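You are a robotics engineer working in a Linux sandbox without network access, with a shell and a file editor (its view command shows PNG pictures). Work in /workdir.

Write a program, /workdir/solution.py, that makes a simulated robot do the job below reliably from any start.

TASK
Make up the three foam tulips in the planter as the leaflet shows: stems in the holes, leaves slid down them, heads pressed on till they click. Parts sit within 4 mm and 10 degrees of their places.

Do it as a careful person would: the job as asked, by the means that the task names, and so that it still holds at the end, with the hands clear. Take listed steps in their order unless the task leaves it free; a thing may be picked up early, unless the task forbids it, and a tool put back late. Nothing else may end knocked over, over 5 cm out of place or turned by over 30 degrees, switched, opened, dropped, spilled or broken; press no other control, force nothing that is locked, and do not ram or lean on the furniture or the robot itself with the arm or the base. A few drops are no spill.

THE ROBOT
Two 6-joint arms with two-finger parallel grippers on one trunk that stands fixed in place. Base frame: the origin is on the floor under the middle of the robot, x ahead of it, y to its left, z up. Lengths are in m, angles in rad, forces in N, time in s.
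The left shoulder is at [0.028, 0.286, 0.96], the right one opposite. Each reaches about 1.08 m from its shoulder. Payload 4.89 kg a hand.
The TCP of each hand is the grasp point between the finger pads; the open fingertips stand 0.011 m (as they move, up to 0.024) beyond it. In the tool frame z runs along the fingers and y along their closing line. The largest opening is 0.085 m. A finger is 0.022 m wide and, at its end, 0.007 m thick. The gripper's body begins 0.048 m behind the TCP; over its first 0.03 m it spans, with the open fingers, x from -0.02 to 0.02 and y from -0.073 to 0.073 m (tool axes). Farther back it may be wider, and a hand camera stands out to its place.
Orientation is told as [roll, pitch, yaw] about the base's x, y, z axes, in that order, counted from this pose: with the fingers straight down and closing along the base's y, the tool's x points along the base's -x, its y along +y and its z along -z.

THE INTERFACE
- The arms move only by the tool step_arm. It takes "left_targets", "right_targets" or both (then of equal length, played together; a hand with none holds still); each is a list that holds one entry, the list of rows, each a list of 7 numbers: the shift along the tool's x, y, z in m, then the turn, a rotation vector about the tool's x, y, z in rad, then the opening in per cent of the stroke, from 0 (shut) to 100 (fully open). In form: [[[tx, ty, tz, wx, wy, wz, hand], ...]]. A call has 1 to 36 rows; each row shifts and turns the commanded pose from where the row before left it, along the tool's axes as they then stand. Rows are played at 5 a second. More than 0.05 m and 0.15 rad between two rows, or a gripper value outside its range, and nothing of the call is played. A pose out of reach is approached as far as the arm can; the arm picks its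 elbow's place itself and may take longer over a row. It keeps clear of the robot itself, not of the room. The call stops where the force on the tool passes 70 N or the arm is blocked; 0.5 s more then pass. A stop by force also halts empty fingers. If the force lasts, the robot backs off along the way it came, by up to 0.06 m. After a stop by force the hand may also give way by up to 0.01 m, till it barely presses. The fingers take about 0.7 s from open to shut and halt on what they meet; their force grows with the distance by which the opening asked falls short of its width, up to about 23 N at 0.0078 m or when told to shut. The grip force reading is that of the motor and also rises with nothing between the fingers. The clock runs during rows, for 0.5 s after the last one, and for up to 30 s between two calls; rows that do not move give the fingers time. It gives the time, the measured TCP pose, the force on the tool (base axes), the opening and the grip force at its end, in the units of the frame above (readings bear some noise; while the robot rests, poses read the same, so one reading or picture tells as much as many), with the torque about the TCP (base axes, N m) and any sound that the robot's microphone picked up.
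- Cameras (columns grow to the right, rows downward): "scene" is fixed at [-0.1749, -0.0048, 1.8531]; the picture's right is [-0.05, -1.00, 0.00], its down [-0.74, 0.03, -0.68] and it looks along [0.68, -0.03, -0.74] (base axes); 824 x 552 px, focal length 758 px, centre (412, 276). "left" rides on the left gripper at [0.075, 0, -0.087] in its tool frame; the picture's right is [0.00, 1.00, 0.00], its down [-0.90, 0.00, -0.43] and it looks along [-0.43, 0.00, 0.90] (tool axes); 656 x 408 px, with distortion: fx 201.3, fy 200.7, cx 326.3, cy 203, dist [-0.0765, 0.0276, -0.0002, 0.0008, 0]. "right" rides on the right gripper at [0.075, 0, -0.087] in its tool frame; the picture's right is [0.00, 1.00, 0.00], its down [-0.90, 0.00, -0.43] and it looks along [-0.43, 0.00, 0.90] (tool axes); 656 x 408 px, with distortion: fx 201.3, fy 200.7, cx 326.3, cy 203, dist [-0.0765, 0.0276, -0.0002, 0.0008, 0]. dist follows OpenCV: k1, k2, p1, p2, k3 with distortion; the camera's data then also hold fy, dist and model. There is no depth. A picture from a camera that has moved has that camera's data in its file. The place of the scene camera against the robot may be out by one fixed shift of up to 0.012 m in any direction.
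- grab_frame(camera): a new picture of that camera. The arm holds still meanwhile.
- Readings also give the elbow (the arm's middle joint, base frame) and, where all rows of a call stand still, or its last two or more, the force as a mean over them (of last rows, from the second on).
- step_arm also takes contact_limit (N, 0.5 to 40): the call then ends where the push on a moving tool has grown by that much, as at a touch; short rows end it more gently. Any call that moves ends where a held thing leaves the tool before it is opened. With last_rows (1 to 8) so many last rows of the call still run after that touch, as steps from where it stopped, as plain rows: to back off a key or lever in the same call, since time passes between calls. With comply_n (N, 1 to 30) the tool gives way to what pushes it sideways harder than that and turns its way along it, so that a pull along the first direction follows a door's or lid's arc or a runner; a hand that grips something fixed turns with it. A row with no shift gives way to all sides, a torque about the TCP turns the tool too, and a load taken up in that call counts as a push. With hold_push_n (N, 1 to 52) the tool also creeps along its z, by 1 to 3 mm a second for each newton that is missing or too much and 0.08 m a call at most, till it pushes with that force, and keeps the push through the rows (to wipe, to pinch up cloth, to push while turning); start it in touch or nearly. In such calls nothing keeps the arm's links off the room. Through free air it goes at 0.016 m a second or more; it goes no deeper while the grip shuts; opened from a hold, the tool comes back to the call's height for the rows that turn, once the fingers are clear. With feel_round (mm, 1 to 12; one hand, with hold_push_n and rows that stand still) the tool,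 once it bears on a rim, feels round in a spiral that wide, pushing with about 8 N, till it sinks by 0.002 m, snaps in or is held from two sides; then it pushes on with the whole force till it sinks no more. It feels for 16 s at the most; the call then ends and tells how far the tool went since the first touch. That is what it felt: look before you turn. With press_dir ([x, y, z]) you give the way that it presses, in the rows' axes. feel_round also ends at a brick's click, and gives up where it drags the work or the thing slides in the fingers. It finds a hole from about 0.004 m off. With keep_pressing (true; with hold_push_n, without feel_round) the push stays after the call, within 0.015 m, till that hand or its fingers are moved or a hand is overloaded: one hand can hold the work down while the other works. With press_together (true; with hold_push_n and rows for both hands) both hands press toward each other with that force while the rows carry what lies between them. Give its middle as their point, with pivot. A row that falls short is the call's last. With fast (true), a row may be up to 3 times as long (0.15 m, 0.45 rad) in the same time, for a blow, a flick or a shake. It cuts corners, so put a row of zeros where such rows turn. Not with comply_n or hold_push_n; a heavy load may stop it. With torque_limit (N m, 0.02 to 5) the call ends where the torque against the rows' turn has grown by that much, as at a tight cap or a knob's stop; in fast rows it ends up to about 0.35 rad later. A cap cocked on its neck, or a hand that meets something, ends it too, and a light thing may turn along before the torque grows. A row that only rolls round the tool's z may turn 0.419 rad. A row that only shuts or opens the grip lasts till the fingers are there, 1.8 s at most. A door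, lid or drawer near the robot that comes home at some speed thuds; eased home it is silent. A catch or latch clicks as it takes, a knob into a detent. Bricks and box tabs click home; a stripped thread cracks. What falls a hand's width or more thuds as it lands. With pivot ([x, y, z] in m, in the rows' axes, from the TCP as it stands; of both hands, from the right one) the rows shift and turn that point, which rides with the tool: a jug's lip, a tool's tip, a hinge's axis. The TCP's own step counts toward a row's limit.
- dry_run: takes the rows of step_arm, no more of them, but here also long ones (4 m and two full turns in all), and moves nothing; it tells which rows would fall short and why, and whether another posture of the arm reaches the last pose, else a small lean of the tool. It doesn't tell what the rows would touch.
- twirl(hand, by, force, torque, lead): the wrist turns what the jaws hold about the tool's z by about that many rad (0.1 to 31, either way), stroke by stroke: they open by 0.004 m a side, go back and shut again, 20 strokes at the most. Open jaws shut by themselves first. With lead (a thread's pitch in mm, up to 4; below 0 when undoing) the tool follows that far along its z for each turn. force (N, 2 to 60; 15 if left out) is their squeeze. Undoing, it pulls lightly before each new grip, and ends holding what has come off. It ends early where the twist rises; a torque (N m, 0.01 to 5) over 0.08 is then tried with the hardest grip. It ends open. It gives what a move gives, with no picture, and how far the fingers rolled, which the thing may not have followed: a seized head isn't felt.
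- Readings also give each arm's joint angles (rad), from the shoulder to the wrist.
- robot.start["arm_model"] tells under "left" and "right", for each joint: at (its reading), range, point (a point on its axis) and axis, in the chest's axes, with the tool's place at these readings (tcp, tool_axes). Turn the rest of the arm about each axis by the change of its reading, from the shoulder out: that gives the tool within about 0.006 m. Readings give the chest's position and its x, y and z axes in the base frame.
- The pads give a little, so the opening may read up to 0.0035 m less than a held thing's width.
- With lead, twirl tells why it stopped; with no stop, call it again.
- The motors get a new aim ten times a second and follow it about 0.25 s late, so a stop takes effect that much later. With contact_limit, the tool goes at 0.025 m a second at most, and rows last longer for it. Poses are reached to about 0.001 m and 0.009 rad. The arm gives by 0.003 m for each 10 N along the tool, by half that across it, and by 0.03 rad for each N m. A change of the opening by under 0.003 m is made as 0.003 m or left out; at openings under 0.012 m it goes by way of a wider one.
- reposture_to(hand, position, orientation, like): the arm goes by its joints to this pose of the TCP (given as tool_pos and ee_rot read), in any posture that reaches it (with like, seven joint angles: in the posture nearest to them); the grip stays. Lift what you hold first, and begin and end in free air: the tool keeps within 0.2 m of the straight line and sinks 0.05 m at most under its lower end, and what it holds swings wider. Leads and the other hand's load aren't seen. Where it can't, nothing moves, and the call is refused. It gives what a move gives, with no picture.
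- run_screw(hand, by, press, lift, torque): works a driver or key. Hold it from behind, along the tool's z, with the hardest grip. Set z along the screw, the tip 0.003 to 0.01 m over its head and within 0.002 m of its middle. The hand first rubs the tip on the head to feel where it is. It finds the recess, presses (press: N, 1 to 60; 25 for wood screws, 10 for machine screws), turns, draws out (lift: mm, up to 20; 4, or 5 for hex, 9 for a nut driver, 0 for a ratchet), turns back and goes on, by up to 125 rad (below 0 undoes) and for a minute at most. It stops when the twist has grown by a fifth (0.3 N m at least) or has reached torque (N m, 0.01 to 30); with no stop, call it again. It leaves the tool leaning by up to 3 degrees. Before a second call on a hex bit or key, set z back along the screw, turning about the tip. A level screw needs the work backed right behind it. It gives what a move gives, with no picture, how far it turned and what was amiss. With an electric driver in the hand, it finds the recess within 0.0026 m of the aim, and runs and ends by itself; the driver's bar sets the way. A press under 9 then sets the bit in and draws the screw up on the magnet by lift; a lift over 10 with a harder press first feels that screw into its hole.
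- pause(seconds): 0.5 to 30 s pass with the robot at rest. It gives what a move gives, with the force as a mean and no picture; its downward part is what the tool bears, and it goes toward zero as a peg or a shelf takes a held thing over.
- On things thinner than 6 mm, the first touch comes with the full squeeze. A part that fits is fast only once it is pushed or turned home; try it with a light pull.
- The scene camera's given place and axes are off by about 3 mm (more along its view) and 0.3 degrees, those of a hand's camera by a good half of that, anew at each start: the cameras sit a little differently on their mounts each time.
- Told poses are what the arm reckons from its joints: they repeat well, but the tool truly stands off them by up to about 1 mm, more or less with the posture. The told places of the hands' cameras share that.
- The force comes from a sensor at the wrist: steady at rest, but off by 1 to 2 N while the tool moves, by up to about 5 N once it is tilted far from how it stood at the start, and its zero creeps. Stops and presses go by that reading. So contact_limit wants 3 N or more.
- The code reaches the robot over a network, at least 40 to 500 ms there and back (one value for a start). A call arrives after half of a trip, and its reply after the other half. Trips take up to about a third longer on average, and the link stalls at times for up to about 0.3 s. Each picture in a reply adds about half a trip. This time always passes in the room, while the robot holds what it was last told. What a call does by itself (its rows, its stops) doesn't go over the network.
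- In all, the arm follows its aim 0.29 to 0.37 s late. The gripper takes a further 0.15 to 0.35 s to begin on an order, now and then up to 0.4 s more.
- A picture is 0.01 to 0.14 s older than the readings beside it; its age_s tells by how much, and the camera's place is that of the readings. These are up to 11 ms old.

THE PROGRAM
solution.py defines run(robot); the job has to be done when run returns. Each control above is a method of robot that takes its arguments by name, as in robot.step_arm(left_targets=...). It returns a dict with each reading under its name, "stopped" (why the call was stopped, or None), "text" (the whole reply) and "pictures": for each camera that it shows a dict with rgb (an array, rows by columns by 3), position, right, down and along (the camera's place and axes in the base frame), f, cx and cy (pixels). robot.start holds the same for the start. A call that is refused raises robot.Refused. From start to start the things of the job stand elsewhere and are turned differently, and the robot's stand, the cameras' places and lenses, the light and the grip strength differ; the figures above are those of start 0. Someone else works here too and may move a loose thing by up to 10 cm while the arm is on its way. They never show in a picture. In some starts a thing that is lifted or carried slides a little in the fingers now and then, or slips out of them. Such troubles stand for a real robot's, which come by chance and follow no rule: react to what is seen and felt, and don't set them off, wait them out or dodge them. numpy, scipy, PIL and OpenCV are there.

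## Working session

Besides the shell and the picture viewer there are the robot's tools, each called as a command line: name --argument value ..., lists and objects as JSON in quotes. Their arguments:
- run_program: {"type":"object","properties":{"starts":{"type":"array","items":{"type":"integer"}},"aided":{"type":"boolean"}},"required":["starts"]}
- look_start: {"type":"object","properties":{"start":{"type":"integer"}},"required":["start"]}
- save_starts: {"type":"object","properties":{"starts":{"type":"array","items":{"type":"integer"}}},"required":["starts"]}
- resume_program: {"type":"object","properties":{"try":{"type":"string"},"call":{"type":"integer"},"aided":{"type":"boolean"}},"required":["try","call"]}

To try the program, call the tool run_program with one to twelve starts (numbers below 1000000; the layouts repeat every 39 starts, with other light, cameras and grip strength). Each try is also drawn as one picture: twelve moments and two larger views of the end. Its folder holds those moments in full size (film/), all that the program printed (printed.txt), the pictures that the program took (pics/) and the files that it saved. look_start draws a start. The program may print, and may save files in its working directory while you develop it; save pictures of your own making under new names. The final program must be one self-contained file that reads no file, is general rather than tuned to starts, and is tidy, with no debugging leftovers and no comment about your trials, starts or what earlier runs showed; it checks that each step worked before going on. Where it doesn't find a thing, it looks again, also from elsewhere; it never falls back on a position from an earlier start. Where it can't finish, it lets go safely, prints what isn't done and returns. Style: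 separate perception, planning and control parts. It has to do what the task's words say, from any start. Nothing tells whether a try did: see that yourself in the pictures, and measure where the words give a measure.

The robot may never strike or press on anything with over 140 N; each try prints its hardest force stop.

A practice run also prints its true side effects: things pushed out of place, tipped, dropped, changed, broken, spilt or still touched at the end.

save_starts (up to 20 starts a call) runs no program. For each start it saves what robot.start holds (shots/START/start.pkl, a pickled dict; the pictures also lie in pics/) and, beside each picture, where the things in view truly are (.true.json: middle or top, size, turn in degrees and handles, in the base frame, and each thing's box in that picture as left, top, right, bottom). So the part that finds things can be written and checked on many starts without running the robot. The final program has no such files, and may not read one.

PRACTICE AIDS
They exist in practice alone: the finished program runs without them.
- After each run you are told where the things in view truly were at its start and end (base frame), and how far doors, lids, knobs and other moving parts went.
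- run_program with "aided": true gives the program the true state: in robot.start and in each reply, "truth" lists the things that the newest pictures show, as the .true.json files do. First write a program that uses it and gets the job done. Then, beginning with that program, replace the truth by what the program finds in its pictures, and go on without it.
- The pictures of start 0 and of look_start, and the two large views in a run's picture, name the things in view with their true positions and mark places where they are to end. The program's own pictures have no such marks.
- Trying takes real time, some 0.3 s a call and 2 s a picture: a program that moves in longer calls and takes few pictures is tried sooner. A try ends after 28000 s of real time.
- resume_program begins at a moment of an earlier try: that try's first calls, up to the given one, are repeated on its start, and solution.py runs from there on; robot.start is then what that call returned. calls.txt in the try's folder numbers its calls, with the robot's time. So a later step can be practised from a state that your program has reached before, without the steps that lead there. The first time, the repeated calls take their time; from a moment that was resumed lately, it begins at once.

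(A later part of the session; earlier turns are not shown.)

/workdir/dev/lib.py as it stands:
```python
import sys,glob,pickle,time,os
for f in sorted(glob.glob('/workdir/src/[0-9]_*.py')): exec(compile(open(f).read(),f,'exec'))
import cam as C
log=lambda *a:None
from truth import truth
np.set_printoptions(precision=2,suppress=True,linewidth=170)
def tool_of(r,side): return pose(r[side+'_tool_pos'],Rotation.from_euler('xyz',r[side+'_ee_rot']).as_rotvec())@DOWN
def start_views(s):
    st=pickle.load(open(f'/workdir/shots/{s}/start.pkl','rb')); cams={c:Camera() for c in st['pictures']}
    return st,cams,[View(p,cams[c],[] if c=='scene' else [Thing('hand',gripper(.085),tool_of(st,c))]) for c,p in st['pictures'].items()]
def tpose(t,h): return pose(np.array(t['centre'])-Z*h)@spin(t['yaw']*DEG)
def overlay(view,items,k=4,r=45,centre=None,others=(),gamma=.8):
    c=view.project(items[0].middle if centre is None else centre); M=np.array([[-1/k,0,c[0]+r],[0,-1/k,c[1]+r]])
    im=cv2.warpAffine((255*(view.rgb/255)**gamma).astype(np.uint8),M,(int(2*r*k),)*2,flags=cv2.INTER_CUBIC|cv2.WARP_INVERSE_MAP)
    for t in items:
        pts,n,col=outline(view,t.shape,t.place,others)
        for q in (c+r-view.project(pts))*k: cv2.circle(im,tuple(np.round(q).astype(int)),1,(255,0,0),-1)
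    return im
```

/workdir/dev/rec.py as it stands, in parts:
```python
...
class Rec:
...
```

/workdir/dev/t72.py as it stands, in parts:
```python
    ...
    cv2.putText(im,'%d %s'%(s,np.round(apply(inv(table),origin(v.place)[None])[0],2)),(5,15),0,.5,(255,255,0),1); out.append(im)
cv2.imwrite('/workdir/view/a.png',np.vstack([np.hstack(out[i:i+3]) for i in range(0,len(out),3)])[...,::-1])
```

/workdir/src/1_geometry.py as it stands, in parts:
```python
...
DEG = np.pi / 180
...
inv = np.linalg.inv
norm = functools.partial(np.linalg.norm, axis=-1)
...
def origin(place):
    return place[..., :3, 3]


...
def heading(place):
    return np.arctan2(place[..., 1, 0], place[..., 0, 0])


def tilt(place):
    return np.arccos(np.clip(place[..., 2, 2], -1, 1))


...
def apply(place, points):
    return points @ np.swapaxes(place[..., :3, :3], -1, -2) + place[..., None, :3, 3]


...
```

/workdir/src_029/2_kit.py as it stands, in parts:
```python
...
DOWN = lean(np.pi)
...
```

```bash
cd /workdir && cat src/5_control.py
```

```text
# =============================================================================
# Control
# =============================================================================

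TOUCH = 3.5        # N
FIRM_GRIP = 6      # N


class Setback(Exception):
    """Something did not go as planned."""


class Arm:
    """One arm with its gripper and its camera."""

    def __init__(self, robot, side):
        self.robot, self.side = robot, side
        self.model, self.camera = ArmModel(robot.start, side), Camera()
        self.opening, self.load = STROKE, None
        self.calibrated = False
        self.clicks = 0
        self.read(robot.start)

    def read(self, reply):
        turn = Rotation.from_euler('xyz', reply[f'{self.side}_ee_rot']).as_rotvec()
        self.tool = pose(reply[f'{self.side}_tool_pos'], turn) @ DOWN
        self.joints = np.array(reply[f'{self.side}_joint angles'])[self.model.used]
        self.gap, self.squeeze = reply[f'{self.side}_finger_gap'], reply[f'{self.side}_grip_force']
        self.clicks += any(word in str(reply.get('heard')) for word in ('snap', 'click'))

    @property
    def held(self):
        """The load, in the base frame."""
        return Thing(self.load.name, self.load.shape, self.tool @ self.load.place)

    def command(self, poses, openings, **options):
        """Leads the tool through poses, one a row. Returns why it was stopped, or None."""
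        steps = inv(np.concatenate([[self.tool], poses[:-1]])) @ poses
        rows = np.column_stack([origin(steps), turn_of(steps), np.broadcast_to(100 * openings / STROKE, len(steps))])
        try:
            reply = self.robot.step_arm(**{f'{self.side}_targets': [rows.tolist()]}, **options)
        except self.robot.Refused as refusal:
            raise Setback(f'a move was refused: {refusal}') from refusal
        self.read(reply)
        log_move(self, poses[-1], reply, len(poses), options) #DEBUG
        return reply['stopped']

    def play(self, poses, **options):
        """Moves through any number of poses. Returns whether a touch, if asked for, stopped it."""
        for begin in range(0, len(poses), 36):
            stopped = self.command(poses[begin:begin + 36], self.opening, **options)
            if stopped and not (options and 'force' in stopped):
                raise Setback(f'a move was {stopped.split(";")[0]}')
            if stopped:
                return True
        return False

    def follow(self, legs, step=45 * MM):
        """Moves through free air along legs of poses, slowing at the corners, and gently with a load."""
        rows, here = [], self.tool
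        step, turn = (20 * MM, 0.09) if self.load else (step, 0.135)
        for leg in legs:
            rows.append(paced(np.concatenate([[here], leg]), step, turn, eased=True))
            here = leg[-1]
        for path in (np.concatenate([*rows, [here]]), None):
            self.play(between(self.tool, here, 3) if path is None else path)
            miss = norm(origin(self.tool) - origin(here))
            if miss < 4 * MM:
                return
            if miss > 25 * MM:
                break
        raise Setback(f'the {self.side} arm fell short of its goal')

    def move(self, goal):
        self.follow([goal[None]], 25 * MM)

    def line_up(self, goal, tip=0 * Z):
        """Makes small moves till the point `tip` of the tool frame is just where `goal` has it."""
        for _ in range(3):
            if norm((apply(self.tool, tip[None]) - apply(goal, tip[None]))[0] * (1, 1, 0.5)) > 0.6 * MM:
                self.move(goal)

    def feel(self, goal, limit=TOUCH, step=2 * MM):
        """Moves slowly toward a pose till the push has grown by `limit`. Returns whether it was stopped."""
        return self.play(paced(np.array([self.tool, goal]), step, 0.03), contact_limit=limit)

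    def grip(self, opening, gently=False):
        """Sets the fingers, if need be in small steps so that they do not knock a light thing over."""
        if opening != self.opening:
            count = max(int(abs(opening - self.opening) / (4 * MM)), 1) if gently else 1
            openings = np.append(np.linspace(self.opening, opening, count + 1)[1:], opening)
            self.opening = opening
            if self.command(np.array([self.tool] * len(openings)), openings):
                self.command(np.array([self.tool] * 2), opening)

    def hold(self):
        """Tightens a slack grip. Returns whether there is something between the fingers."""
        for _ in range(2):
            if self.squeeze < FIRM_GRIP:
                self.grip(self.opening - 4 * MM if self.opening > 16 * MM else 0)
        return self.gap > 2 * MM and self.squeeze > 1

    def release(self, opening):
        """Lets go and draws the fingers back."""
        self.load = None
        self.grip(opening)
        self.move(self.tool @ rise(-60 * MM))

    def retake(self, load):
        """Shuts the fingers, and holds a load again if it has clung to one of them."""
        self.grip(squeeze_for(load.name, load.width))
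        if self.hold():
            self.load, load.failures = load, load.failures + 1

    def take_picture(self):
        return self.robot.grab_frame(camera=self.side)['pictures'][self.side]

    def view(self, picture, *loads):
        return View(picture, self.camera, [Thing('hand', gripper(self.gap), self.tool), *loads])
```

```bash
cd /workdir && ls runs/031_start186/pics | grep png | sed -n 30,50p | tr '\n' ' '; cat dev/rec.py | head -60
```

```text
131_right.png 135_right.png 137_right.png 141_right.png 148_right.png 157_right.png 160_right.png 163_right.png 165_right.png 167_right.png 170_right.png 172_right.png 176_right.png 179_right.png 182_right.png 184_right.png 188_right.png 190_right.png 197_right.png 201_right.png 203_right.png from lib import *
SH={'table':TABLE,'leaflet':LEAFLET,'planter':PLANTER,'rack':RACK,'board':BOARD,**PARTS}
class FakeArm:
    def __init__(s,st,side):
        s.model=ArmModel(st,side); s.tool=tool_of(st,side); s.joints=np.array(st[side+'_joint angles'])[s.model.used]; s.gap=.085; s.side=side; s.load=None
    def goto(s,T,q=None):
        s.tool=T; s.joints=s.model.solve(T[None])[0][0] if q is None else q
class Rec:
    def __init__(s,d):
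        d=glob.glob('/workdir/runs/'+d)[0]; s.r=pickle.load(open(d+'/rec.pkl','rb')); s.pics=s.r['pics']; s.start=s.r['start']; s.cams={c:Camera() for c in('scene','left','right')}
    def view(s,i,own=True):
        p=s.pics[i]; p['rgb']=cv2.imdecode(p['png'],1); c=p['side']; cam=s.cams[c]
        if own and c!='scene':
            q=[q for q in s.pics if q['side']==c][-1]
            if 'seat' in q: cam.seat=q['seat']; cam.cast=q['cast']
        hand=[] if c=='scene' else [Thing('hand',gripper(p.get('gap',.085)),p['tool'] if 'tool' in p else tool_of(s.start,c))]
        v=View(p,cam,hand); v.p=p; return v
    def bench(s,i):
        p=s.pics[i]; T=[Thing(n,SH[n],P) for n,P in p['things']]; B=Bench(T[0].place,T[1].place,T[2].place); k=len(p['fitted'])
        rest=T[3:len(T)-k]; B.holders=[t for t in rest if t.name in('rack','board')]; B.loose=[t for t in rest if t.name in PARTS]
        B.fitted=dict(zip(p['fitted'],T[len(T)-k:])); B.surveyed=True; return B
    def planner(s,i):
        p=s.pics[i]; w=p['side']; o='left' if w=='right' else 'right'; A={k:FakeArm(s.start,k) for k in(w,o)}
        q=A[o].model.parked; A[o].goto(A[o].model.tools(q[None])[0],q); A[w].goto(p['tool']); A[w].gap=p['gap']
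        return Planner(A[w],A[o],s.bench(i))
def why(P,tool,gap,close=()):
    q,st=P.model.solve(tool[None]); hand=gripper(gap); out={'strain':round(float(st[0]),1),'all':round(float(P.clearance(tool[None],q,gap,close)[0])*1e3,1)}
    out['floor']=round((apply(tool,np.vstack(hand.corners))[:,2].min()-TABLE_TOP)*1e3,1)
    balls=P.model.balls(q)[0]
    for t in P.bench.things():
        pts=apply(inv(tool),t.cloud); d=hand.distance(pts); b=(cKDTree(t.cloud).query(balls)[0]-P.model.ball_radii).min()
        if d.min()<.012: out[t.name+'@']=(round(d.min()*1e3,1),np.round(pts[d.argmin()]*1e3).tolist())
        if b<.025: out[t.name+'_arm']=round(b*1e3)
    out['trunk']=round(float((TRUNK.distance(balls[8:])-P.model.ball_radii[8:]).min())*1e3)
    return {k:(float(v) if isinstance(v,np.floating) else v) for k,v in out.items()}
```

```bash
cd /workdir && cat > dev/t90.py <<'E'
import sys; sys.path.insert(0,'dev')
from rec import *
R=Rec(sys.argv[1]); ids=[int(a) for a in sys.argv[2:]]
ims=[]
for i in ids:
    im=cv2.imdecode(R.pics[i]['png'],1).copy()
    im=im[:, :, ::-1].copy()
    cv2.putText(im,str(i),(5,25),0,0.8,(0,0,255),2); ims.append(im)
while len(ims)%2: ims.append(ims[0]*0)
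cv2.imwrite('view/a.png',np.vstack([np.hstack(ims[k:k+2]) for k in range(0,len(ims),2)]))
E
python dev/t90.py 031_start186 32 33 45 46 57 59
```

```text
(no output)
```

View /workdir/view/a.png

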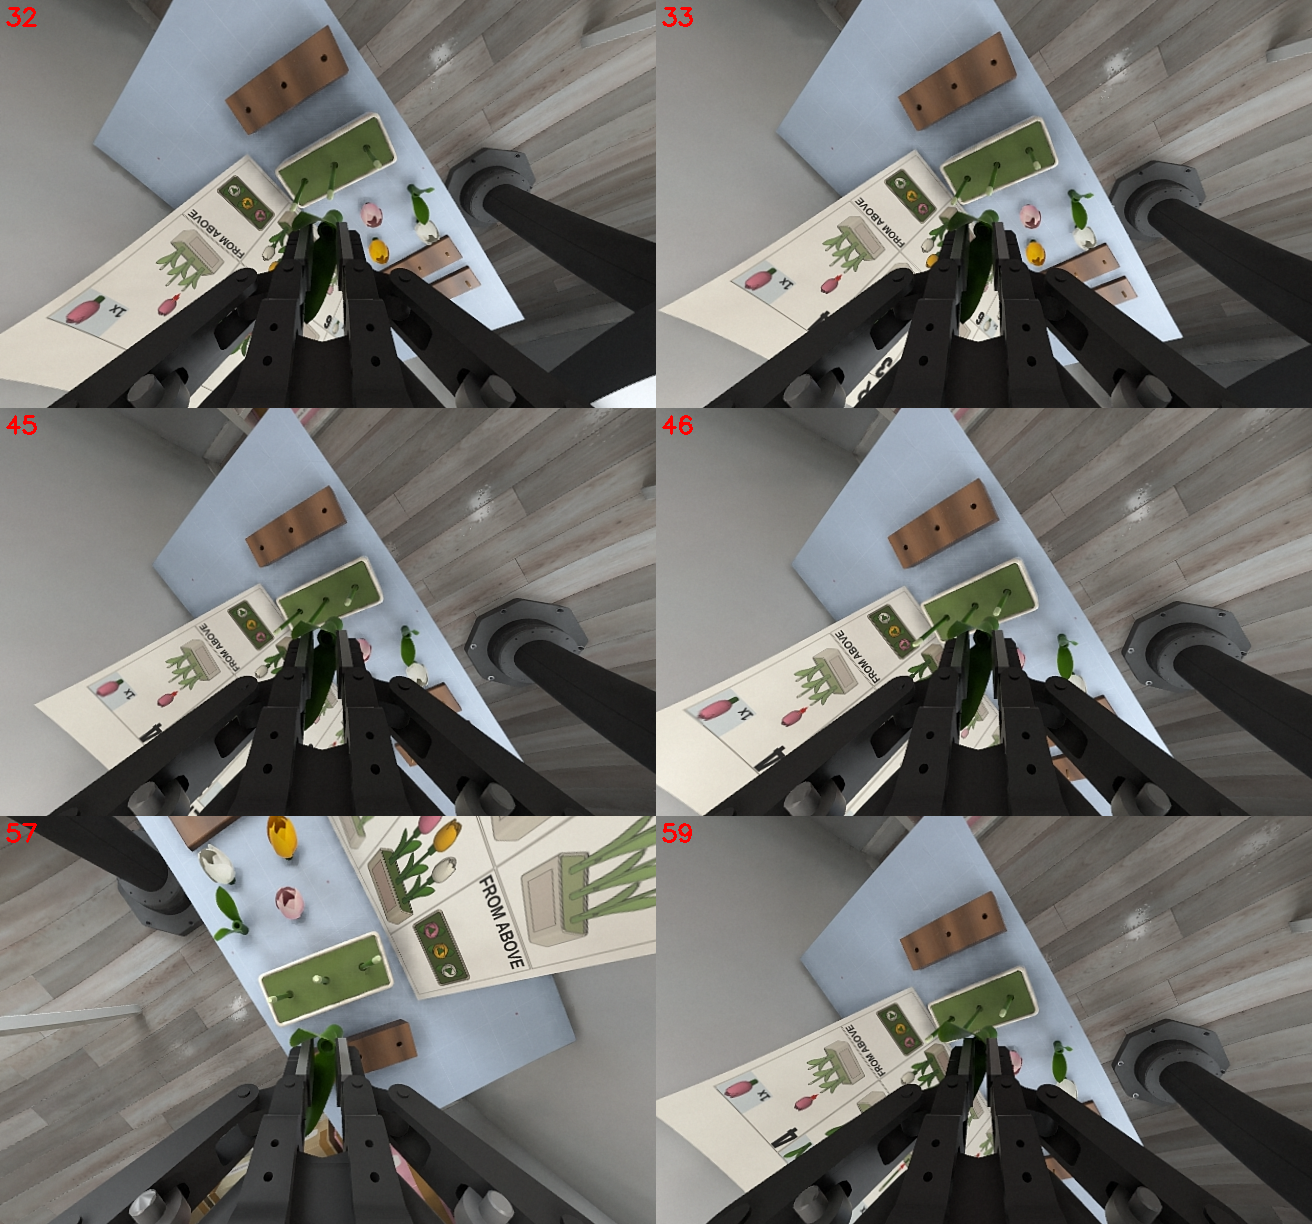

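```bash
cd /workdir && python dev/t90.py 031_start186 29 30 34 35 47 60
```

```text
(no output)
```

View /workdir/view/a.png

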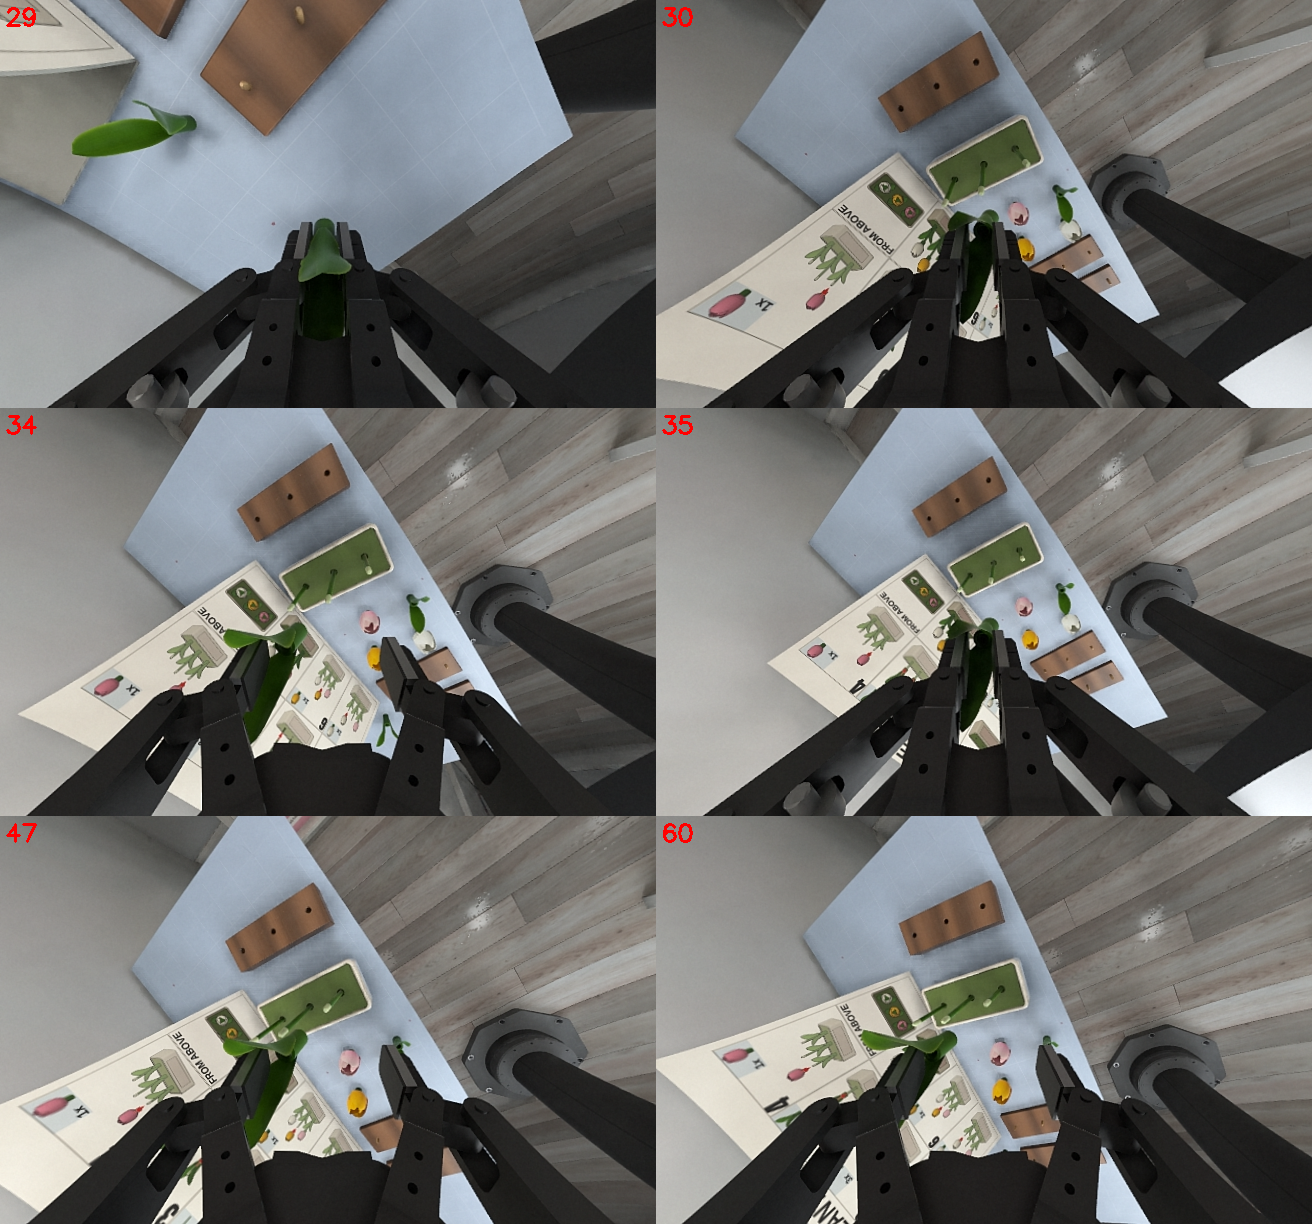

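```bash
cd /workdir && cat src/2_kit.py | sed -n 1,200p; cat dev/shim.py
```

```text
# =============================================================================
# The kit and the hand. A thing's frame stands at the middle of its foot, z up.
# =============================================================================

TABLE_TOP = 0.72
TABLE_SIZE = (0.94, 0.44)
RACK_HEIGHT = 32 * MM
SOIL_HEIGHT = 56 * MM
HOLE_SPACING = 50 * MM
HOLE_DEPTHS = (48 * MM, 28 * MM, 48 * MM)
HEAD_SWAYS = (4 * MM, 7.5 * MM, 4 * MM)    # how far the play in each hole lets the top of a tulip lean
STEM_LENGTH = 140 * MM
HEAD_HEIGHT = 59 * MM
HEAD_SOCKET = 14 * MM

BLADE = np.array([  # rows of one edge, the midrib and the other edge, from the root to the tip
    [(7.4, 0.5, 12.6), (8.0, 0, 12.6), (7.2, -0.5, 12.6)],
    [(6.5, 5.4, 22.2), (8.8, 0, 21.8), (5.7, -5.0, 22.3)],
    [(6.9, 8.0, 32.0), (10.6, 0, 31.1), (6.6, -7.8, 32.1)],
    [(8.4, 9.4, 42.0), (13.3, 0, 40.3), (9.1, -9.6, 41.7)],
    [(11.3, 9.7, 52.1), (17.0, 0, 49.6), (13.3, -10.4, 51.2)],
    [(14.8, 9.1, 60.0), (20.5, 0, 57.0), (17.6, -10.2, 58.5)],
    [(19.5, 7.5, 67.5), (24.7, 0, 64.4), (22.6, -8.9, 65.6)],
    [(24.2, 5.2, 72.6), (28.2, 0, 69.9), (26.8, -6.5, 70.8)],
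    [(30.5, 0.4, 74.7), (31.1, 0, 74.3), (30.7, -0.5, 74.6)]])
BLOOM = [(6.5, 13), (10.1, 15.5), (14.7, 20.5), (17.1, 27), (17.3, 35), (16.5, 44), (14, 53), (11, 58.5)]

PARTS = {
    'stem': Shape([('green', lathe([(2.4, 0), (3, 1), (3, 126)])),
                   ('pale', lathe([(3, 126), (3, 135.5), (2.3, 138.5), (0.9, 140)]))], 4 * MM),
    'leaf': Shape([('green', lathe([(6.9, 0), (6.9, 25.5)]))]
                  + [('green', BLADE[i:i + 2].reshape(-1, 3) * (side, side, 1))
                     for side in (1, -1) for i in range(len(BLADE) - 1)], 4 * MM),
    **{colour: Shape([('green', lathe([(6.2, 0), (6.2, 14)])), (colour, lathe(BLOOM))])
       for colour in ('pink', 'yellow', 'white')}}
HEADS = ('pink', 'yellow', 'white')
# The ways in which each part comes to lie, as (tilt, turn about its own axis); the first is the flattest.
LYING = {'stem': [(90 * DEG, 0)], 'leaf': [(87 * DEG, 90 * DEG), (70 * DEG, 0)],
         **dict.fromkeys(HEADS, [(97 * DEG, 0)])}


def squashed(shape, direction, width):
    """A soft shape as it looks when it is squeezed to `width` along a direction."""
    give = max(0, 1 - width / np.ptp(np.vstack(shape.corners) @ direction))
    return Shape([(colour, (corners - give * np.outer((corners - shape.middle) @ direction, direction)) / MM)
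                  for colour, corners in zip(shape.colours, shape.corners)])


TABLE = Shape([('table', box((-470, 470), (-220, 220), (-20, 0)))])
PLANTER = Shape([('cream', rounded_box(164, 74, 6, (0, 56)))], 7 * MM)
SOIL = Shape([('soil', rounded_box(155, 65, 4, (56.5, 57)))])
RACK = Shape([('wood', box((-84, 84), (-28, 28), (0, 32)))], 7 * MM)
BOARD = Shape([('wood', box((-84, 84), (-35, 35), (0, 10)))]
              + [('wood', box((x - 3, x + 3), (-3, 3), (10, 26))) for x in (-56, 0, 56)], 7 * MM)
LEAFLET = Shape([('cream', prism([(0, 0), (153, 265), (193, 0)], 210))], 12 * MM)

# What the leaflet shows. The planter's x runs from left to right as seen from its printed side,
# its holes are counted that way, and turns are counted from it.
STEPS = [(name, hole) for name in ('stem', 'leaf') for hole in (0, 2, 1)] + [('pink', 0), ('white', 2), ('yellow', 1)]
LEAF_TURN = 64 * DEG

STROKE = 85 * MM
PAD_LENGTH = 37.5 * MM
DOWN = lean(np.pi)


def fingertip(gap):
    """How far the fingertips stand beyond the TCP at this opening."""
    swing = np.arcsin(gap / (2 * 57.5 * MM) - np.sin(5.7 * DEG))
    return 11 * MM + 57.5 * MM * (np.cos(swing) - np.cos(39.8 * DEG))


def gripper(gap):
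    """The hand's shape in the tool frame at this opening."""
    return _gripper(round(gap / MM))


@functools.cache
def _gripper(gap):
    inner, tip = gap / 2, fingertip(gap * MM) / MM
    finger = [prism([(inner, tip), (inner + 7, tip), (inner + 9, tip - 38), (inner, tip - 38)], 11),
              prism([(inner + 7, tip - 17), (inner + 13, tip - 22), (inner + 32, tip - 48), (inner + 30, tip - 56),
                     (inner + 4, tip - 50), (inner + 4, tip - 38)], 13.5),
              prism([(inner + 4, tip - 41), (inner + 12, tip - 37), (inner + 20, tip - 44), (21, -81), (7, -75)], 19.5),
              prism([(inner + 32, tip - 47), (inner + 19, tip - 52), (30, -88), (62 + inner * 0.27, -63 - inner * 0.4),
                     (58, -58 - inner * 0.8)], 13.5)]
    body = [prism([(-13, -70), (13, -70), (38, -80), (38, -100), (-38, -100), (-38, -80)], 30),
            prism([(-14, -50), (14, -50), (20, -75), (-20, -75)], 18),
            lathe([(44, -100), (44, -250)], sides=8),
            box((-64, -30), (-24, 24), (-145, -88))]
    camera = [box((40, 80), (-8, 8), (-128, -102)), box((62, 102), (-15, 15), (-120, -82))]
    return Shape([('hand', piece * (1, side, 1)) for piece in finger for side in (1, -1)]
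                 + [('hand', piece) for piece in body + camera], 12 * MM)




# ---- development only -------------------------------------------------------
import pickle, time, traceback
REC = dict(pics=[], truth=[]); LOG = []; STATE = dict(truth=[], calls=0, clock=0, last={})
TRUE = {'stem': ('tulip stem', .07), 'leaf': ('tulip leaf sleeve', .0375), 'planter': ('tulip planter', .029), 'rack': ('stem rack', .016),
        'leaflet': ('leaflet', None), 'board': ('board', .013), **{h: ('tulip head', .03) for h in HEADS}}


def fmt(x):
    if isinstance(x, Thing):
        name, h = TRUE[x.name]; m = x.middle if h is None else origin(x.place @ rise(h))
        T = [t for t in STATE['truth'] if name in t['name']]
        if not T: return '<%s %s t%d y%d>' % (x.name, fmt(m * 1e3), tilt(x.place) / DEG, heading(x.place) / DEG)
        t = min(T, key=lambda t: norm(np.subtract(t['centre'], m)))
        y = ' y%.1f' % wrap(heading(x.place) / DEG - t['yaw'], 360 if x.name == 'planter' else 180) if x.name in ('leaf', 'planter', 'leaflet') and t['tilt'] < 20 else ''
        return '<%s e%s t%.1f/%.1f%s>' % (x.name, fmt((m - t['centre']) * 1e3), tilt(x.place) / DEG, t['tilt'], y)
    if isinstance(x, np.ndarray): return '[' + ' '.join('%.1f' % v for v in x.ravel()) + ']'
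    if isinstance(x, (float, np.floating)): return '%.2f' % x
    return str(x)


def log(*a): LOG.append('%3d p%-2d %s' % (STATE['calls'], len(REC['pics']) - 1, ' '.join(map(fmt, a))))


def log_move(arm, goal, reply, n, options):
    log('    mv', n, options.get('contact_limit', ''), 'e', (origin(arm.tool) - origin(goal)) / MM, norm(turn_of(inv(goal) @ arm.tool)) / DEG, 'F', np.array(reply[arm.side + '_wrist_force']),
        'gap', arm.gap / MM, reply[arm.side + '_grip_force'], 't', reply['clock'], (reply['stopped'] or '')[:75], reply.get('heard') or '', *([arm.side, 'q', arm.joints, reply['text'][:500]] if norm(origin(arm.tool) - origin(goal)) > .02 and not reply['stopped'] else []))


def log_presence(view, bench):
    log('  pres', *['%s:%s' % (t.name[:2], fmt(p)) for t in bench.things([bench.leaflet]) for p in [presence(view, t, bench.things([t]))] if p is not None])


def log_held(job, view, part, quality, share):
    REC['pics'][-1].update(prior=job.arm.load.place.copy(), held=part.place.copy(), name=part.name)
    log('  held', quality, share, job.arm.gap / MM, part, 'd', (origin(part.place) - origin(job.arm.held.place)) / MM)


def log_end(job):
    b = job.bench
    if b and not STATE.get('ended'):
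        STATE['ended'] = 1
        for (n, h), p in b.fitted.items(): log('END', n, h, Thing(n, p.shape, b.seat(n, h)), b.error(p, h)[0] / MM, b.error(p, h)[1] / DEG, (n, h) not in job.presses)


FAULTS = dict(slide=0, drop=0, moved=0)
RNG = np.random.default_rng(int(time.time() * 1e6) % 2 ** 32)
_pick, _track = Job.pick, Job.track


def pick(job, grasp):
    STATE['slide'] = 0; STATE['drop'] = -1
    if RNG.random() < FAULTS['slide']:
        s = STATE['slide'] = RNG.uniform(5, 21) * MM; grasp.tool = rise(s) @ grasp.tool; log('FAULT slide', s / MM)
        if is_lying(grasp.part.place): grasp.tool = rise(-s) @ grasp.tool; STATE['slide'] = 0
    elif RNG.random() < FAULTS['drop']:
        STATE['drop'] = RNG.choice([0, 1, 1, 1]); log('FAULT drop', STATE['drop'])
    elif RNG.random() < FAULTS['moved']:
        a = RNG.uniform(0, 6.28); d = pose(RNG.uniform(.015, .1) * np.array([np.cos(a), np.sin(a), 0])); log('FAULT moved', origin(d) / MM)
        grasp.tool = d @ grasp.tool; grasp.part.place = d @ grasp.part.place
    _pick(job, grasp)


def track(job, view):
    arm = job.arm
    if STATE.get('slide'): arm.load.place = arm.load.expected = inv(arm.tool) @ rise(STATE['slide']) @ arm.tool @ arm.load.place; REC['pics'][-1]['slide'] = STATE['slide']; STATE['slide'] = 0
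    _track(job, view)
    if STATE.get('drop') == 0:
        STATE['drop'] = -1; o = arm.opening; arm.grip(opening_for(arm.load.width)); arm.grip(o)
    elif STATE.get('drop') == 1: STATE['drop'] = 2


def command(arm, poses, openings, **options):
    if STATE.get('drop') == 2 and arm.load and len(poses) > 8 and not options:
        STATE['drop'] = -1; k = RNG.integers(0, int(len(poses) * .6)); openings = np.full(len(poses), float(openings)); openings[k:k + 3] = opening_for(arm.load.width); log('FAULT dropping', k, len(poses))
    return _command(arm, poses, openings, **options)


def fit_load(job):
    if RNG.random() < FAULTS['moved'] / 4:
        a = RNG.uniform(0, 6.28); d = pose(RNG.uniform(.01, .06) * np.array([np.cos(a), np.sin(a), 0])); log('FAULT planter', origin(d) / MM)
        job.bench.move_planter(d @ job.bench.planter.place @ spin(RNG.normal() * .1))
    _fit_load(job)


def fetch(job, name):
    lying = [p for p in job.bench.loose if p.name == name and is_lying(p.place)]
    if FAULTS['drop'] and lying and name not in STATE.setdefault('dragged', []):
        STATE['dragged'].append(name); log('FAULT drag', lying[0].middle / MM)
        if job.nudge(lying[0]):
            job.survey(); log('DRAGGED', *[p.middle / MM for p in job.bench.loose if p.name == name and is_lying(p.place)]); return
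    _fetch(job, name)


_fetch, Job.fetch = Job.fetch, fetch
_command, _fit_load = Arm.command, Job.fit_load
Job.pick, Job.track, Arm.command, Job.fit_load = pick, track, command, fit_load


class Tap:
    def __init__(s, robot):
        s.r = robot; s.start = robot.start; s.Refused = robot.Refused; s.job = None; s.note(robot.start)
        REC['start'] = {k: v for k, v in robot.start.items() if k != 'pictures'}

    def note(s, r):
        for c, p in (r.get('pictures') or {}).items():
            p = dict(p); p['png'] = cv2.imencode('.png', p.pop('rgb'))[1]; p.update(side=c, truth=r.get('truth'), call=STATE['calls'])
            j = s.job
            if j:
                for a in j.arms:
                    if a.side == c: p.update(tool=a.tool, gap=a.gap, seat=a.camera.seat, cast=a.camera.cast)
                if j.bench: p['things'] = [(t.name, t.place.copy()) for t in [j.bench.table] + j.bench.things()]; p['fitted'] = list(j.bench.fitted)
                if j.arm and j.arm.load: p['load'] = (j.arm.load.name, j.arm.load.place.copy(), j.arm.load.width)
            REC['pics'].append(p)
        if r.get('truth') and r.get('pictures'):
            new = r['truth']; old = [t for t in STATE['truth'] if not any(u['name'] == t['name'] and norm(np.subtract(u['centre'], t['centre'])) < .012 for u in new)]
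            STATE['truth'] = new + (old if not (s.job and s.job.bench and s.job.bench.surveyed) else [])

    def __getattr__(s, name):
        def call(**kw):
            STATE['calls'] += 1; r = getattr(s.r, name)(**kw); s.note(r); return r
        return call


def run(robot):
    tap = Tap(robot); t0 = time.time()
    try:
        tap.job = Job(tap); tap.job.run()
    except BaseException as e:
        log('EXC', traceback.format_exc()); print('EXC', repr(e)[:200])
    finally:
        log('real', time.time() - t0, 'cpu', time.process_time())
        open('log.txt', 'w').write('\n'.join(LOG) + '\n'); pickle.dump(REC, open('rec.pkl', 'wb'))
```

```bash
cd /workdir && grep -n 'class Load' -A32 src/4_planning.py; grep -n 'class Grasp' -A25 src/4_planning.py; grep -n 'def squeeze_for' -B12 -A12 src/*.py; grep -l 'does not show in its place' runs/*/log.txt
```

```text
51:class Load(Thing):
52-    """A part in the fingers. Its poses, and where down was at the last look, are counted in the tool frame."""
53-    width: float
54-    down: np.ndarray
55-    expected: np.ndarray    # where to look for it next
56-    sure: bool = True
57-    failures: int = 0
58-
59-    @property
60-    def release(self):
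61-        """The opening that lets it go. A leaf held high up or across its blades would catch on a finger."""
62-        tips = inv(self.place) @ rise(fingertip(self.width))
63-        catches = self.name == 'leaf' and (tips[2, 3] > 19 * MM or abs(tips[0, 1]) > 0.5 or self.failures)
64-        return max(opening_for(self.width), 70 * MM if catches else 0)
65-
66-
67-class Bench:
68-    """Where everything is believed to be."""
69-
70-    def __init__(self, table, leaflet, planter):
71-        self.table = Thing('table', TABLE, table)
72-        self.leaflet = Thing('leaflet', LEAFLET, leaflet)
73-        self.planter = Thing('planter', PLANTER, planter)
74-        self.holders, self.loose = [], []
75-        self.fitted = {}
76-        self.misses = []    # the tool poses of grasps that have failed
77-        self.surveyed = False
78-
79-    def things(self, but=()):
80-        known = [self.leaflet, self.planter, *self.holders, *self.loose, *self.fitted.values()]
81-        return [thing for thing in known if thing not in but]
82-
83-    def move_planter(self, place):
32:class Grasp:
33-    cost: float
34-    part: Thing
35-    tool: np.ndarray
36-    width: float
37-
38-    @property
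39-    def standoff(self):
40-        return self.tool @ rise(-STANDOFF)
41-
42-    @property
43-    def load(self):
44-        place = inv(self.tool) @ self.part.place
45-        if self.part.name != 'leaf':    # The y of a round part is counted along the fingers' closing line.
46-            place = place @ spin(np.arctan2(-place[1, 0], place[1, 1]))
47-        return Load(self.part.name, self.part.shape, place, self.width, -self.tool[2, :3], place)
48-
49-
50-@dataclass(eq=False)
51-class Load(Thing):
52-    """A part in the fingers. Its poses, and where down was at the last look, are counted in the tool frame."""
53-    width: float
54-    down: np.ndarray
55-    expected: np.ndarray    # where to look for it next
56-    sure: bool = True
57-    failures: int = 0
src/4_planning.py-13-TRUNK = Shape([('robot', box((-170, 180), (-560, 560), (0, 810))), ('robot', box((-140, -40), (-40, 40), (0, 1900)))])
src/4_planning.py-14-
src/4_planning.py-15-# For each kind of part: the heights over its foot at which it may be held for fitting, and its width there.
src/4_planning.py-16-GRIPS = {'stem': ((116 * MM, 100 * MM), 6 * MM), 'leaf': ((25 * MM, 31 * MM, 14 * MM), 19 * MM),
src/4_planning.py-17-         **dict.fromkeys(HEADS, ((35 * MM,), 34.5 * MM))}
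src/4_planning.py-18-
src/4_planning.py-19-
src/4_planning.py-20-def opening_for(width):
src/4_planning.py-21-    """The opening with which the fingers come to a thing of this width and leave it."""
src/4_planning.py-22-    return np.clip(width + 12 * MM, 24 * MM, STROKE)
src/4_planning.py-23-
src/4_planning.py-24-
src/4_planning.py:25:def squeeze_for(name, width):
src/4_planning.py-26-    """The opening to ask for so as to hold a part firmly. The heads are soft and give a good deal."""
src/4_planning.py-27-    squeeze = width - (13 * MM if name in HEADS else 6.5 * MM)
src/4_planning.py-28-    return squeeze * (squeeze > 5 * MM)
src/4_planning.py-29-
src/4_planning.py-30-
src/4_planning.py-31-@dataclass
src/4_planning.py-32-class Grasp:
src/4_planning.py-33-    cost: float
src/4_planning.py-34-    part: Thing
src/4_planning.py-35-    tool: np.ndarray
src/4_planning.py-36-    width: float
src/4_planning.py-37-
runs/013_start14/log.txt
runs/013_start29/log.txt
runs/015_start101/log.txt
runs/015_start25/log.txt
runs/015_start26/log.txt
runs/015_start33/log.txt
runs/031_start185/log.txt
runs/031_start186/log.txt
```

```bash
cd /workdir && for d in 013_start14 013_start29 015_start101 015_start25 015_start26 015_start33; do echo == $d; grep -B8 -A2 'does not show in its place' runs/$d/log.txt | grep -E 'held|SETBACK|gap' | cut -c1-150 | head -8; done; cat > dev/t91.py <<'E'
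import sys; sys.path.insert(0,'dev')
from rec import *
R=Rec('031_start186')
for i in list(range(28,48))+list(range(57,80)):
    p=R.pics[i]
    T=[t for t in p['truth'] if 'leaf sleeve' in t['name']]
    if not T: continue
    t=min(T,key=lambda t:norm(np.subtract(t['centre'],origin(p['tool']))))
    print(i,round(p['gap']*1e3,1),np.round(apply(inv(p['tool']),np.array([t['centre']]))[0]*1e3,1),t['tilt'],t['yaw'],'toolyaw',round(heading(p['tool'])/DEG), 'tilt',round(tilt(p['tool']@DOWN)/DEG), t.get('size'))
print(t)
E
python dev/t91.py
```

```text
== 013_start14
430 p129     mv 2  e [-0.5 0.4 -0.2] 0.45 F [1.6 -0.6 -2.0] gap 24.80 8.70 t 929.50  
431 p129     mv 9 3.50 e [-0.5 -0.6 0.2] 0.26 F [1.5 -0.6 -1.9] gap 24.80 8.90 t 932.10  
432 p129     mv 2 5 e [-0.0 0.3 -0.8] 0.36 F [1.8 -0.8 -1.9] gap 24.80 9.00 t 933.20  
433 p129     mv 2  e [0.1 0.0 0.9] 0.00 F [2.0 -0.4 -2.2] gap 46.70 0.20 t 935.00  
434 p129     mv 5  e [0.0 -0.1 -0.2] 0.06 F [2.2 -0.4 -2.5] gap 46.70 0.00 t 936.70  
435 p130 SETBACK the yellow part does not show in its place
436 p130     mv 2  e [0.0 0.2 0.0] 0.06 F [2.1 -0.5 -2.5] gap 85.30 0.00 t 938.60  
437 p130     mv 16  e [1.0 0.7 0.0] 0.22 F [0.0 0.6 0.2] gap 85.30 0.30 t 942.70  
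== 013_start29
442 p141     mv 5 3.50 e [0.2 -0.2 -0.4] 0.07 F [1.6 -0.7 1.3] gap 24.00 10.90 t 1125.70  
443 p141     mv 9 3.50 e [0.1 -0.3 0.6] 0.07 F [1.7 -1.6 2.1] gap 24.00 11.00 t 1128.40  
444 p141     mv 2 5 e [-0.3 0.5 -0.3] 0.07 F [1.1 -0.7 1.3] gap 24.00 11.30 t 1129.70  
445 p141     mv 2  e [0.0 0.0 -0.1] 0.00 F [1.1 -0.3 1.4] gap 47.20 0.00 t 1131.30  
446 p141     mv 5  e [-0.4 -0.0 0.2] 0.00 F [1.6 -1.1 0.2] gap 47.20 0.10 t 1133.20  
447 p142 SETBACK the white part does not show in its place
448 p142     mv 2  e [0.1 -0.1 0.0] 0.00 F [1.3 -1.4 0.1] gap 85.30 0.00 t 1135.50  
449 p142     mv 23  e [1.0 0.0 -1.0] 0.16 F [-0.6 1.0 0.4] gap 85.30 0.00 t 1141.30  
== 015_start101
105 p30     mv 2  e [-0.4 -0.3 -0.1] 0.28 F [-1.6 0.3 0.2] gap 16.10 9.10 t 205.90  
106 p30     mv 9 3.50 e [-0.4 -0.4 -0.1] 0.24 F [-1.2 0.5 0.7] gap 16.10 9.50 t 208.40  
107 p30     mv 12 4 e [0.3 0.5 -0.4] 0.27 F [-0.5 0.3 0.7] gap 16.10 9.40 t 211.60  
108 p30     mv 2  e [0.1 -0.1 0.0] 0.00 F [0.0 -0.3 0.8] gap 31.20 0.00 t 213.10  
109 p30     mv 5  e [-0.0 0.4 -0.5] 0.00 F [-0.5 0.0 -0.7] gap 31.20 0.00 t 214.90  
110 p31 SETBACK the leaf part does not show in its place
111 p31     mv 9 15 e [-0.4 -0.8 -0.5] 0.00 F [-1.4 0.2 -0.1] gap 31.20 0.10 t 218.00  
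112 p31     mv 2  e [0.0 0.0 0.2] 0.00 F [-2.0 0.1 0.0] gap 85.20 0.10 t 219.90  
== 015_start25
317 p95     mv 5 3.50 e [0.4 0.6 -0.1] 0.55 F [-6.3 1.1 0.7] gap 33.60 41.70 t 682.40  
318 p95     mv 9 3.50 e [0.5 -0.5 -0.4] 0.19 F [-5.9 0.8 0.6] gap 33.60 42.10 t 684.90  
319 p95     mv 7 4 e [-0.7 0.4 3.8] 0.37 F [-7.0 1.4 1.1] gap 33.60 41.50 t 687.30 stopped in row 7 (right hand): the force on the tool changed by as 
320 p95     mv 2  e [0.0 0.0 0.1] 0.00 F [-6.5 1.2 0.8] gap 47.30 0.00 t 689.00  
321 p95     mv 5  e [-0.4 0.4 -0.6] 0.34 F [-5.9 1.3 0.8] gap 47.30 0.10 t 690.70  
322 p96 SETBACK the yellow part does not show in its place
323 p96     mv 9 15 e [0.3 0.5 -0.0] 0.13 F [-5.3 1.5 0.8] gap 47.30 0.10 t 693.50  
324 p96     mv 2  e [0.0 0.1 0.1] 0.00 F [-5.1 1.6 1.1] gap 85.30 0.00 t 695.30  
== 015_start26
124 p35     mv 2  e [-0.2 -0.3 -0.6] 0.22 F [0.4 0.1 0.3] gap 15.60 14.90 t 299.00  
125 p35     mv 9 3.50 e [-0.3 0.8 0.3] 0.22 F [0.5 0.3 0.1] gap 15.60 15.20 t 302.10  
126 p35     mv 12 4 e [0.0 0.2 -0.4] 0.22 F [0.8 -0.1 0.7] gap 15.60 14.80 t 305.60  
127 p35     mv 2  e [-0.1 0.4 -0.2] 0.41 F [0.2 2.1 0.6] gap 30.80 0.10 t 307.70  
128 p35     mv 5  e [0.3 -0.5 -0.0] 0.11 F [0.4 -0.3 -0.1] gap 30.80 0.10 t 309.80  
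129 p36 SETBACK the leaf part does not show in its place
130 p36     mv 9 15 e [-0.3 0.4 -0.6] 0.00 F [0.6 0.1 -0.1] gap 30.80 0.10 t 313.80  
131 p36     mv 2  e [0.1 0.0 -0.1] 0.00 F [0.2 0.2 -0.1] gap 84.80 0.10 t 316.40  
== 015_start33
170 p58     mv 9 3.50 e [0.1 0.4 -0.0] 0.42 F [1.5 -0.2 1.9] gap 5.50 24.60 t 390.80  
171 p58     mv 3 6 e [0.2 -0.5 0.5] 0.60 F [1.8 -0.4 1.8] gap 5.50 24.00 t 392.10  
172 p58     mv 9 4 e [-0.5 0.5 0.2] 0.14 F [1.0 0.2 1.9] gap 5.50 24.50 t 394.60  
173 p58     mv 2  e [0.0 0.0 0.0] 0.00 F [1.1 0.2 2.3] gap 24.20 0.20 t 396.30  
174 p58     mv 5  e [-0.1 0.5 -0.2] 0.00 F [1.9 -0.1 1.6] gap 24.20 0.10 t 398.00  
175 p59 SETBACK the stem part does not show in its place
176 p59     mv 9 15 e [0.2 -0.1 -0.8] 0.00 F [1.6 0.1 2.1] gap 24.20 0.00 t 400.60  
177 p59     mv 2  e [0.0 0.0 0.0] 0.00 F [1.5 0.2 2.3] gap 84.60 0.10 t 402.50  
28 30.7 [-1.6  0.2 62.5] 0 90.0 toolyaw -90 tilt 0 [0.064, 0.019, 0.075]
29 16.3 [ 0.4 -0.2 -5.1] 0 91.0 toolyaw -90 tilt 0 [0.064, 0.019, 0.075]
30 15.2 [-0.1 -0.2 19. ] 15 97.0 toolyaw -83 tilt 0 [0.064, 0.019, 0.075]
31 15.2 [ 0.3 -0.7 19.1] 14 95.0 toolyaw -86 tilt 2 [0.064, 0.019, 0.075]
32 15.2 [-0.2 -0.2 18.9] 14 96.0 toolyaw -85 tilt 3 [0.064, 0.019, 0.075]
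33 15.2 [ 0.5 -0.1 19.1] 11 99.0 toolyaw -82 tilt 6 [0.064, 0.019, 0.075]
34 70.3 [ -0.4 -28.5  10.4] 10 97.0 toolyaw -84 tilt 7 [0.064, 0.019, 0.075]
35 15.2 [-0.2 -0.7 19.2] 10 97.0 toolyaw -84 tilt 7 [0.064, 0.019, 0.075]
36 15.2 [ 0.  -1.  19.2] 27 16.0 toolyaw -165 tilt 15 [0.064, 0.019, 0.075]
37 15.2 [ 0.3 -1.1 18.5] 27 15.0 toolyaw -165 tilt 15 [0.064, 0.019, 0.075]
38 15.2 [ 0.1 -0.7 18.9] 27 15.0 toolyaw -165 tilt 15 [0.064, 0.019, 0.075]
39 15.2 [-0.  -1.4 18.8] 27 15.0 toolyaw -165 tilt 15 [0.064, 0.019, 0.075]
40 15.2 [ 0.3 -0.6 18.7] 27 15.0 toolyaw -165 tilt 15 [0.064, 0.019, 0.075]
41 15.2 [-0.2 -0.5 18.9] 14 90.0 toolyaw -90 tilt 15 [0.064, 0.019, 0.075]
42 15.2 [-0.6 -1.2 19.7] 35 -61.0 toolyaw 120 tilt 25 [0.064, 0.019, 0.075]
43 14.8 [ 0.1 -1.  19.8] 15 -76.0 toolyaw 105 tilt 15 [0.064, 0.019, 0.075]
44 14.8 [ 0.2 -0.7 19.9] 15 -75.0 toolyaw 105 tilt 15 [0.064, 0.019, 0.075]
45 14.8 [-0.1 -1.4 19.4] 1 97.0 toolyaw -84 tilt 15 [0.064, 0.019, 0.075]
46 14.8 [ 0.6 -1.3 19.5] 1 98.0 toolyaw -83 tilt 15 [0.064, 0.019, 0.075]
47 69.6 [  0.5 -28.7  11.3] 1 98.0 toolyaw -83 tilt 15 [0.064, 0.019, 0.075]
57 14.1 [-0.1 -1.5 19.6] 16 -76.0 toolyaw 105 tilt 15 [0.064, 0.019, 0.075]
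58 7.8 [-0.1 -3.8 22. ] 4 99.0 toolyaw -83 tilt 16 [0.064, 0.019, 0.075]
59 7.0 [-0.2 -4.6 21.9] 5 102.0 toolyaw -79 tilt 15 [0.064, 0.019, 0.075]
60 70.7 [  0.1 -36.2  13.5] 5 107.0 toolyaw -75 tilt 17 [0.064, 0.019, 0.075]
61 4.8 [-0.2 -5.6 22.2] 6 107.0 toolyaw -75 tilt 16 [0.064, 0.019, 0.075]
62 4.4 [-0.2 -6.1 22.1] 31 44.0 toolyaw -135 tilt 15 [0.064, 0.019, 0.075]
63 4.4 [-0.6 -6.2 21.8] 24 44.0 toolyaw -135 tilt 5 [0.064, 0.019, 0.075]
64 4.1 [-0.4 -6.2 22.1] 24 44.0 toolyaw -135 tilt 5 [0.064, 0.019, 0.075]
65 4.1 [-0.2 -6.2 21.7] 24 44.0 toolyaw -135 tilt 5 [0.064, 0.019, 0.075]
66 4.1 [-0.4 -6.  21.9] 24 44.0 toolyaw -135 tilt 5 [0.064, 0.019, 0.075]
67 1.1 [-0.2 -6.5 22.5] 19 -75.0 toolyaw 105 tilt 15 [0.064, 0.019, 0.075]
68 85.1 [ -0.7 -47.8  11. ] 26 18.0 toolyaw -165 tilt 15 [0.064, 0.019, 0.075]
69 84.7 [ -0.7 -48.5  10.2] 26 19.0 toolyaw -165 tilt 15 [0.064, 0.019, 0.075]
70 84.7 [ -0.4 -48.8  10.3] 26 19.0 toolyaw -165 tilt 15 [0.064, 0.019, 0.075]
71 85.1 [ -0.5 -48.2  10.1] 26 19.0 toolyaw -165 tilt 15 [0.064, 0.019, 0.075]
72 85.1 [ -0.8 -48.5  11.2] 26 18.0 toolyaw -165 tilt 15 [0.064, 0.019, 0.075]
73 84.7 [ -0.7 -48.   10.7] 18 -146.0 toolyaw 30 tilt 5 [0.064, 0.019, 0.075]
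74 85.1 [ -0.5 -48.5  11. ] 44 -56.0 toolyaw 120 tilt 35 [0.064, 0.019, 0.075]
75 85.1 [ -0.7 -48.5  10.6] 13 -57.0 toolyaw 120 tilt 5 [0.064, 0.019, 0.075]
76 84.7 [ -0.4 -48.3  11. ] 18 33.0 toolyaw -150 tilt 5 [0.064, 0.019, 0.075]
77 31.1 [ -0.5 -21.4  22.8] 15 102.0 toolyaw -81 tilt 0 [0.064, 0.019, 0.075]
78 85.1 [  0.  -48.3  10.1] 26 49.0 toolyaw -135 tilt 15 [0.064, 0.019, 0.075]
79 85.1 [ -0.5 -48.2  10.6] 26 78.0 toolyaw -105 tilt 15 [0.064, 0.019, 0.075]
{'name': 'tulip leaf sleeve', 'centre': [0.877, -0.291, 0.985], 'size': [0.064, 0.019, 0.075], 'yaw': 78.0, 'tilt': 26, 'foot_top_z': [0.937, 1.033]}
```

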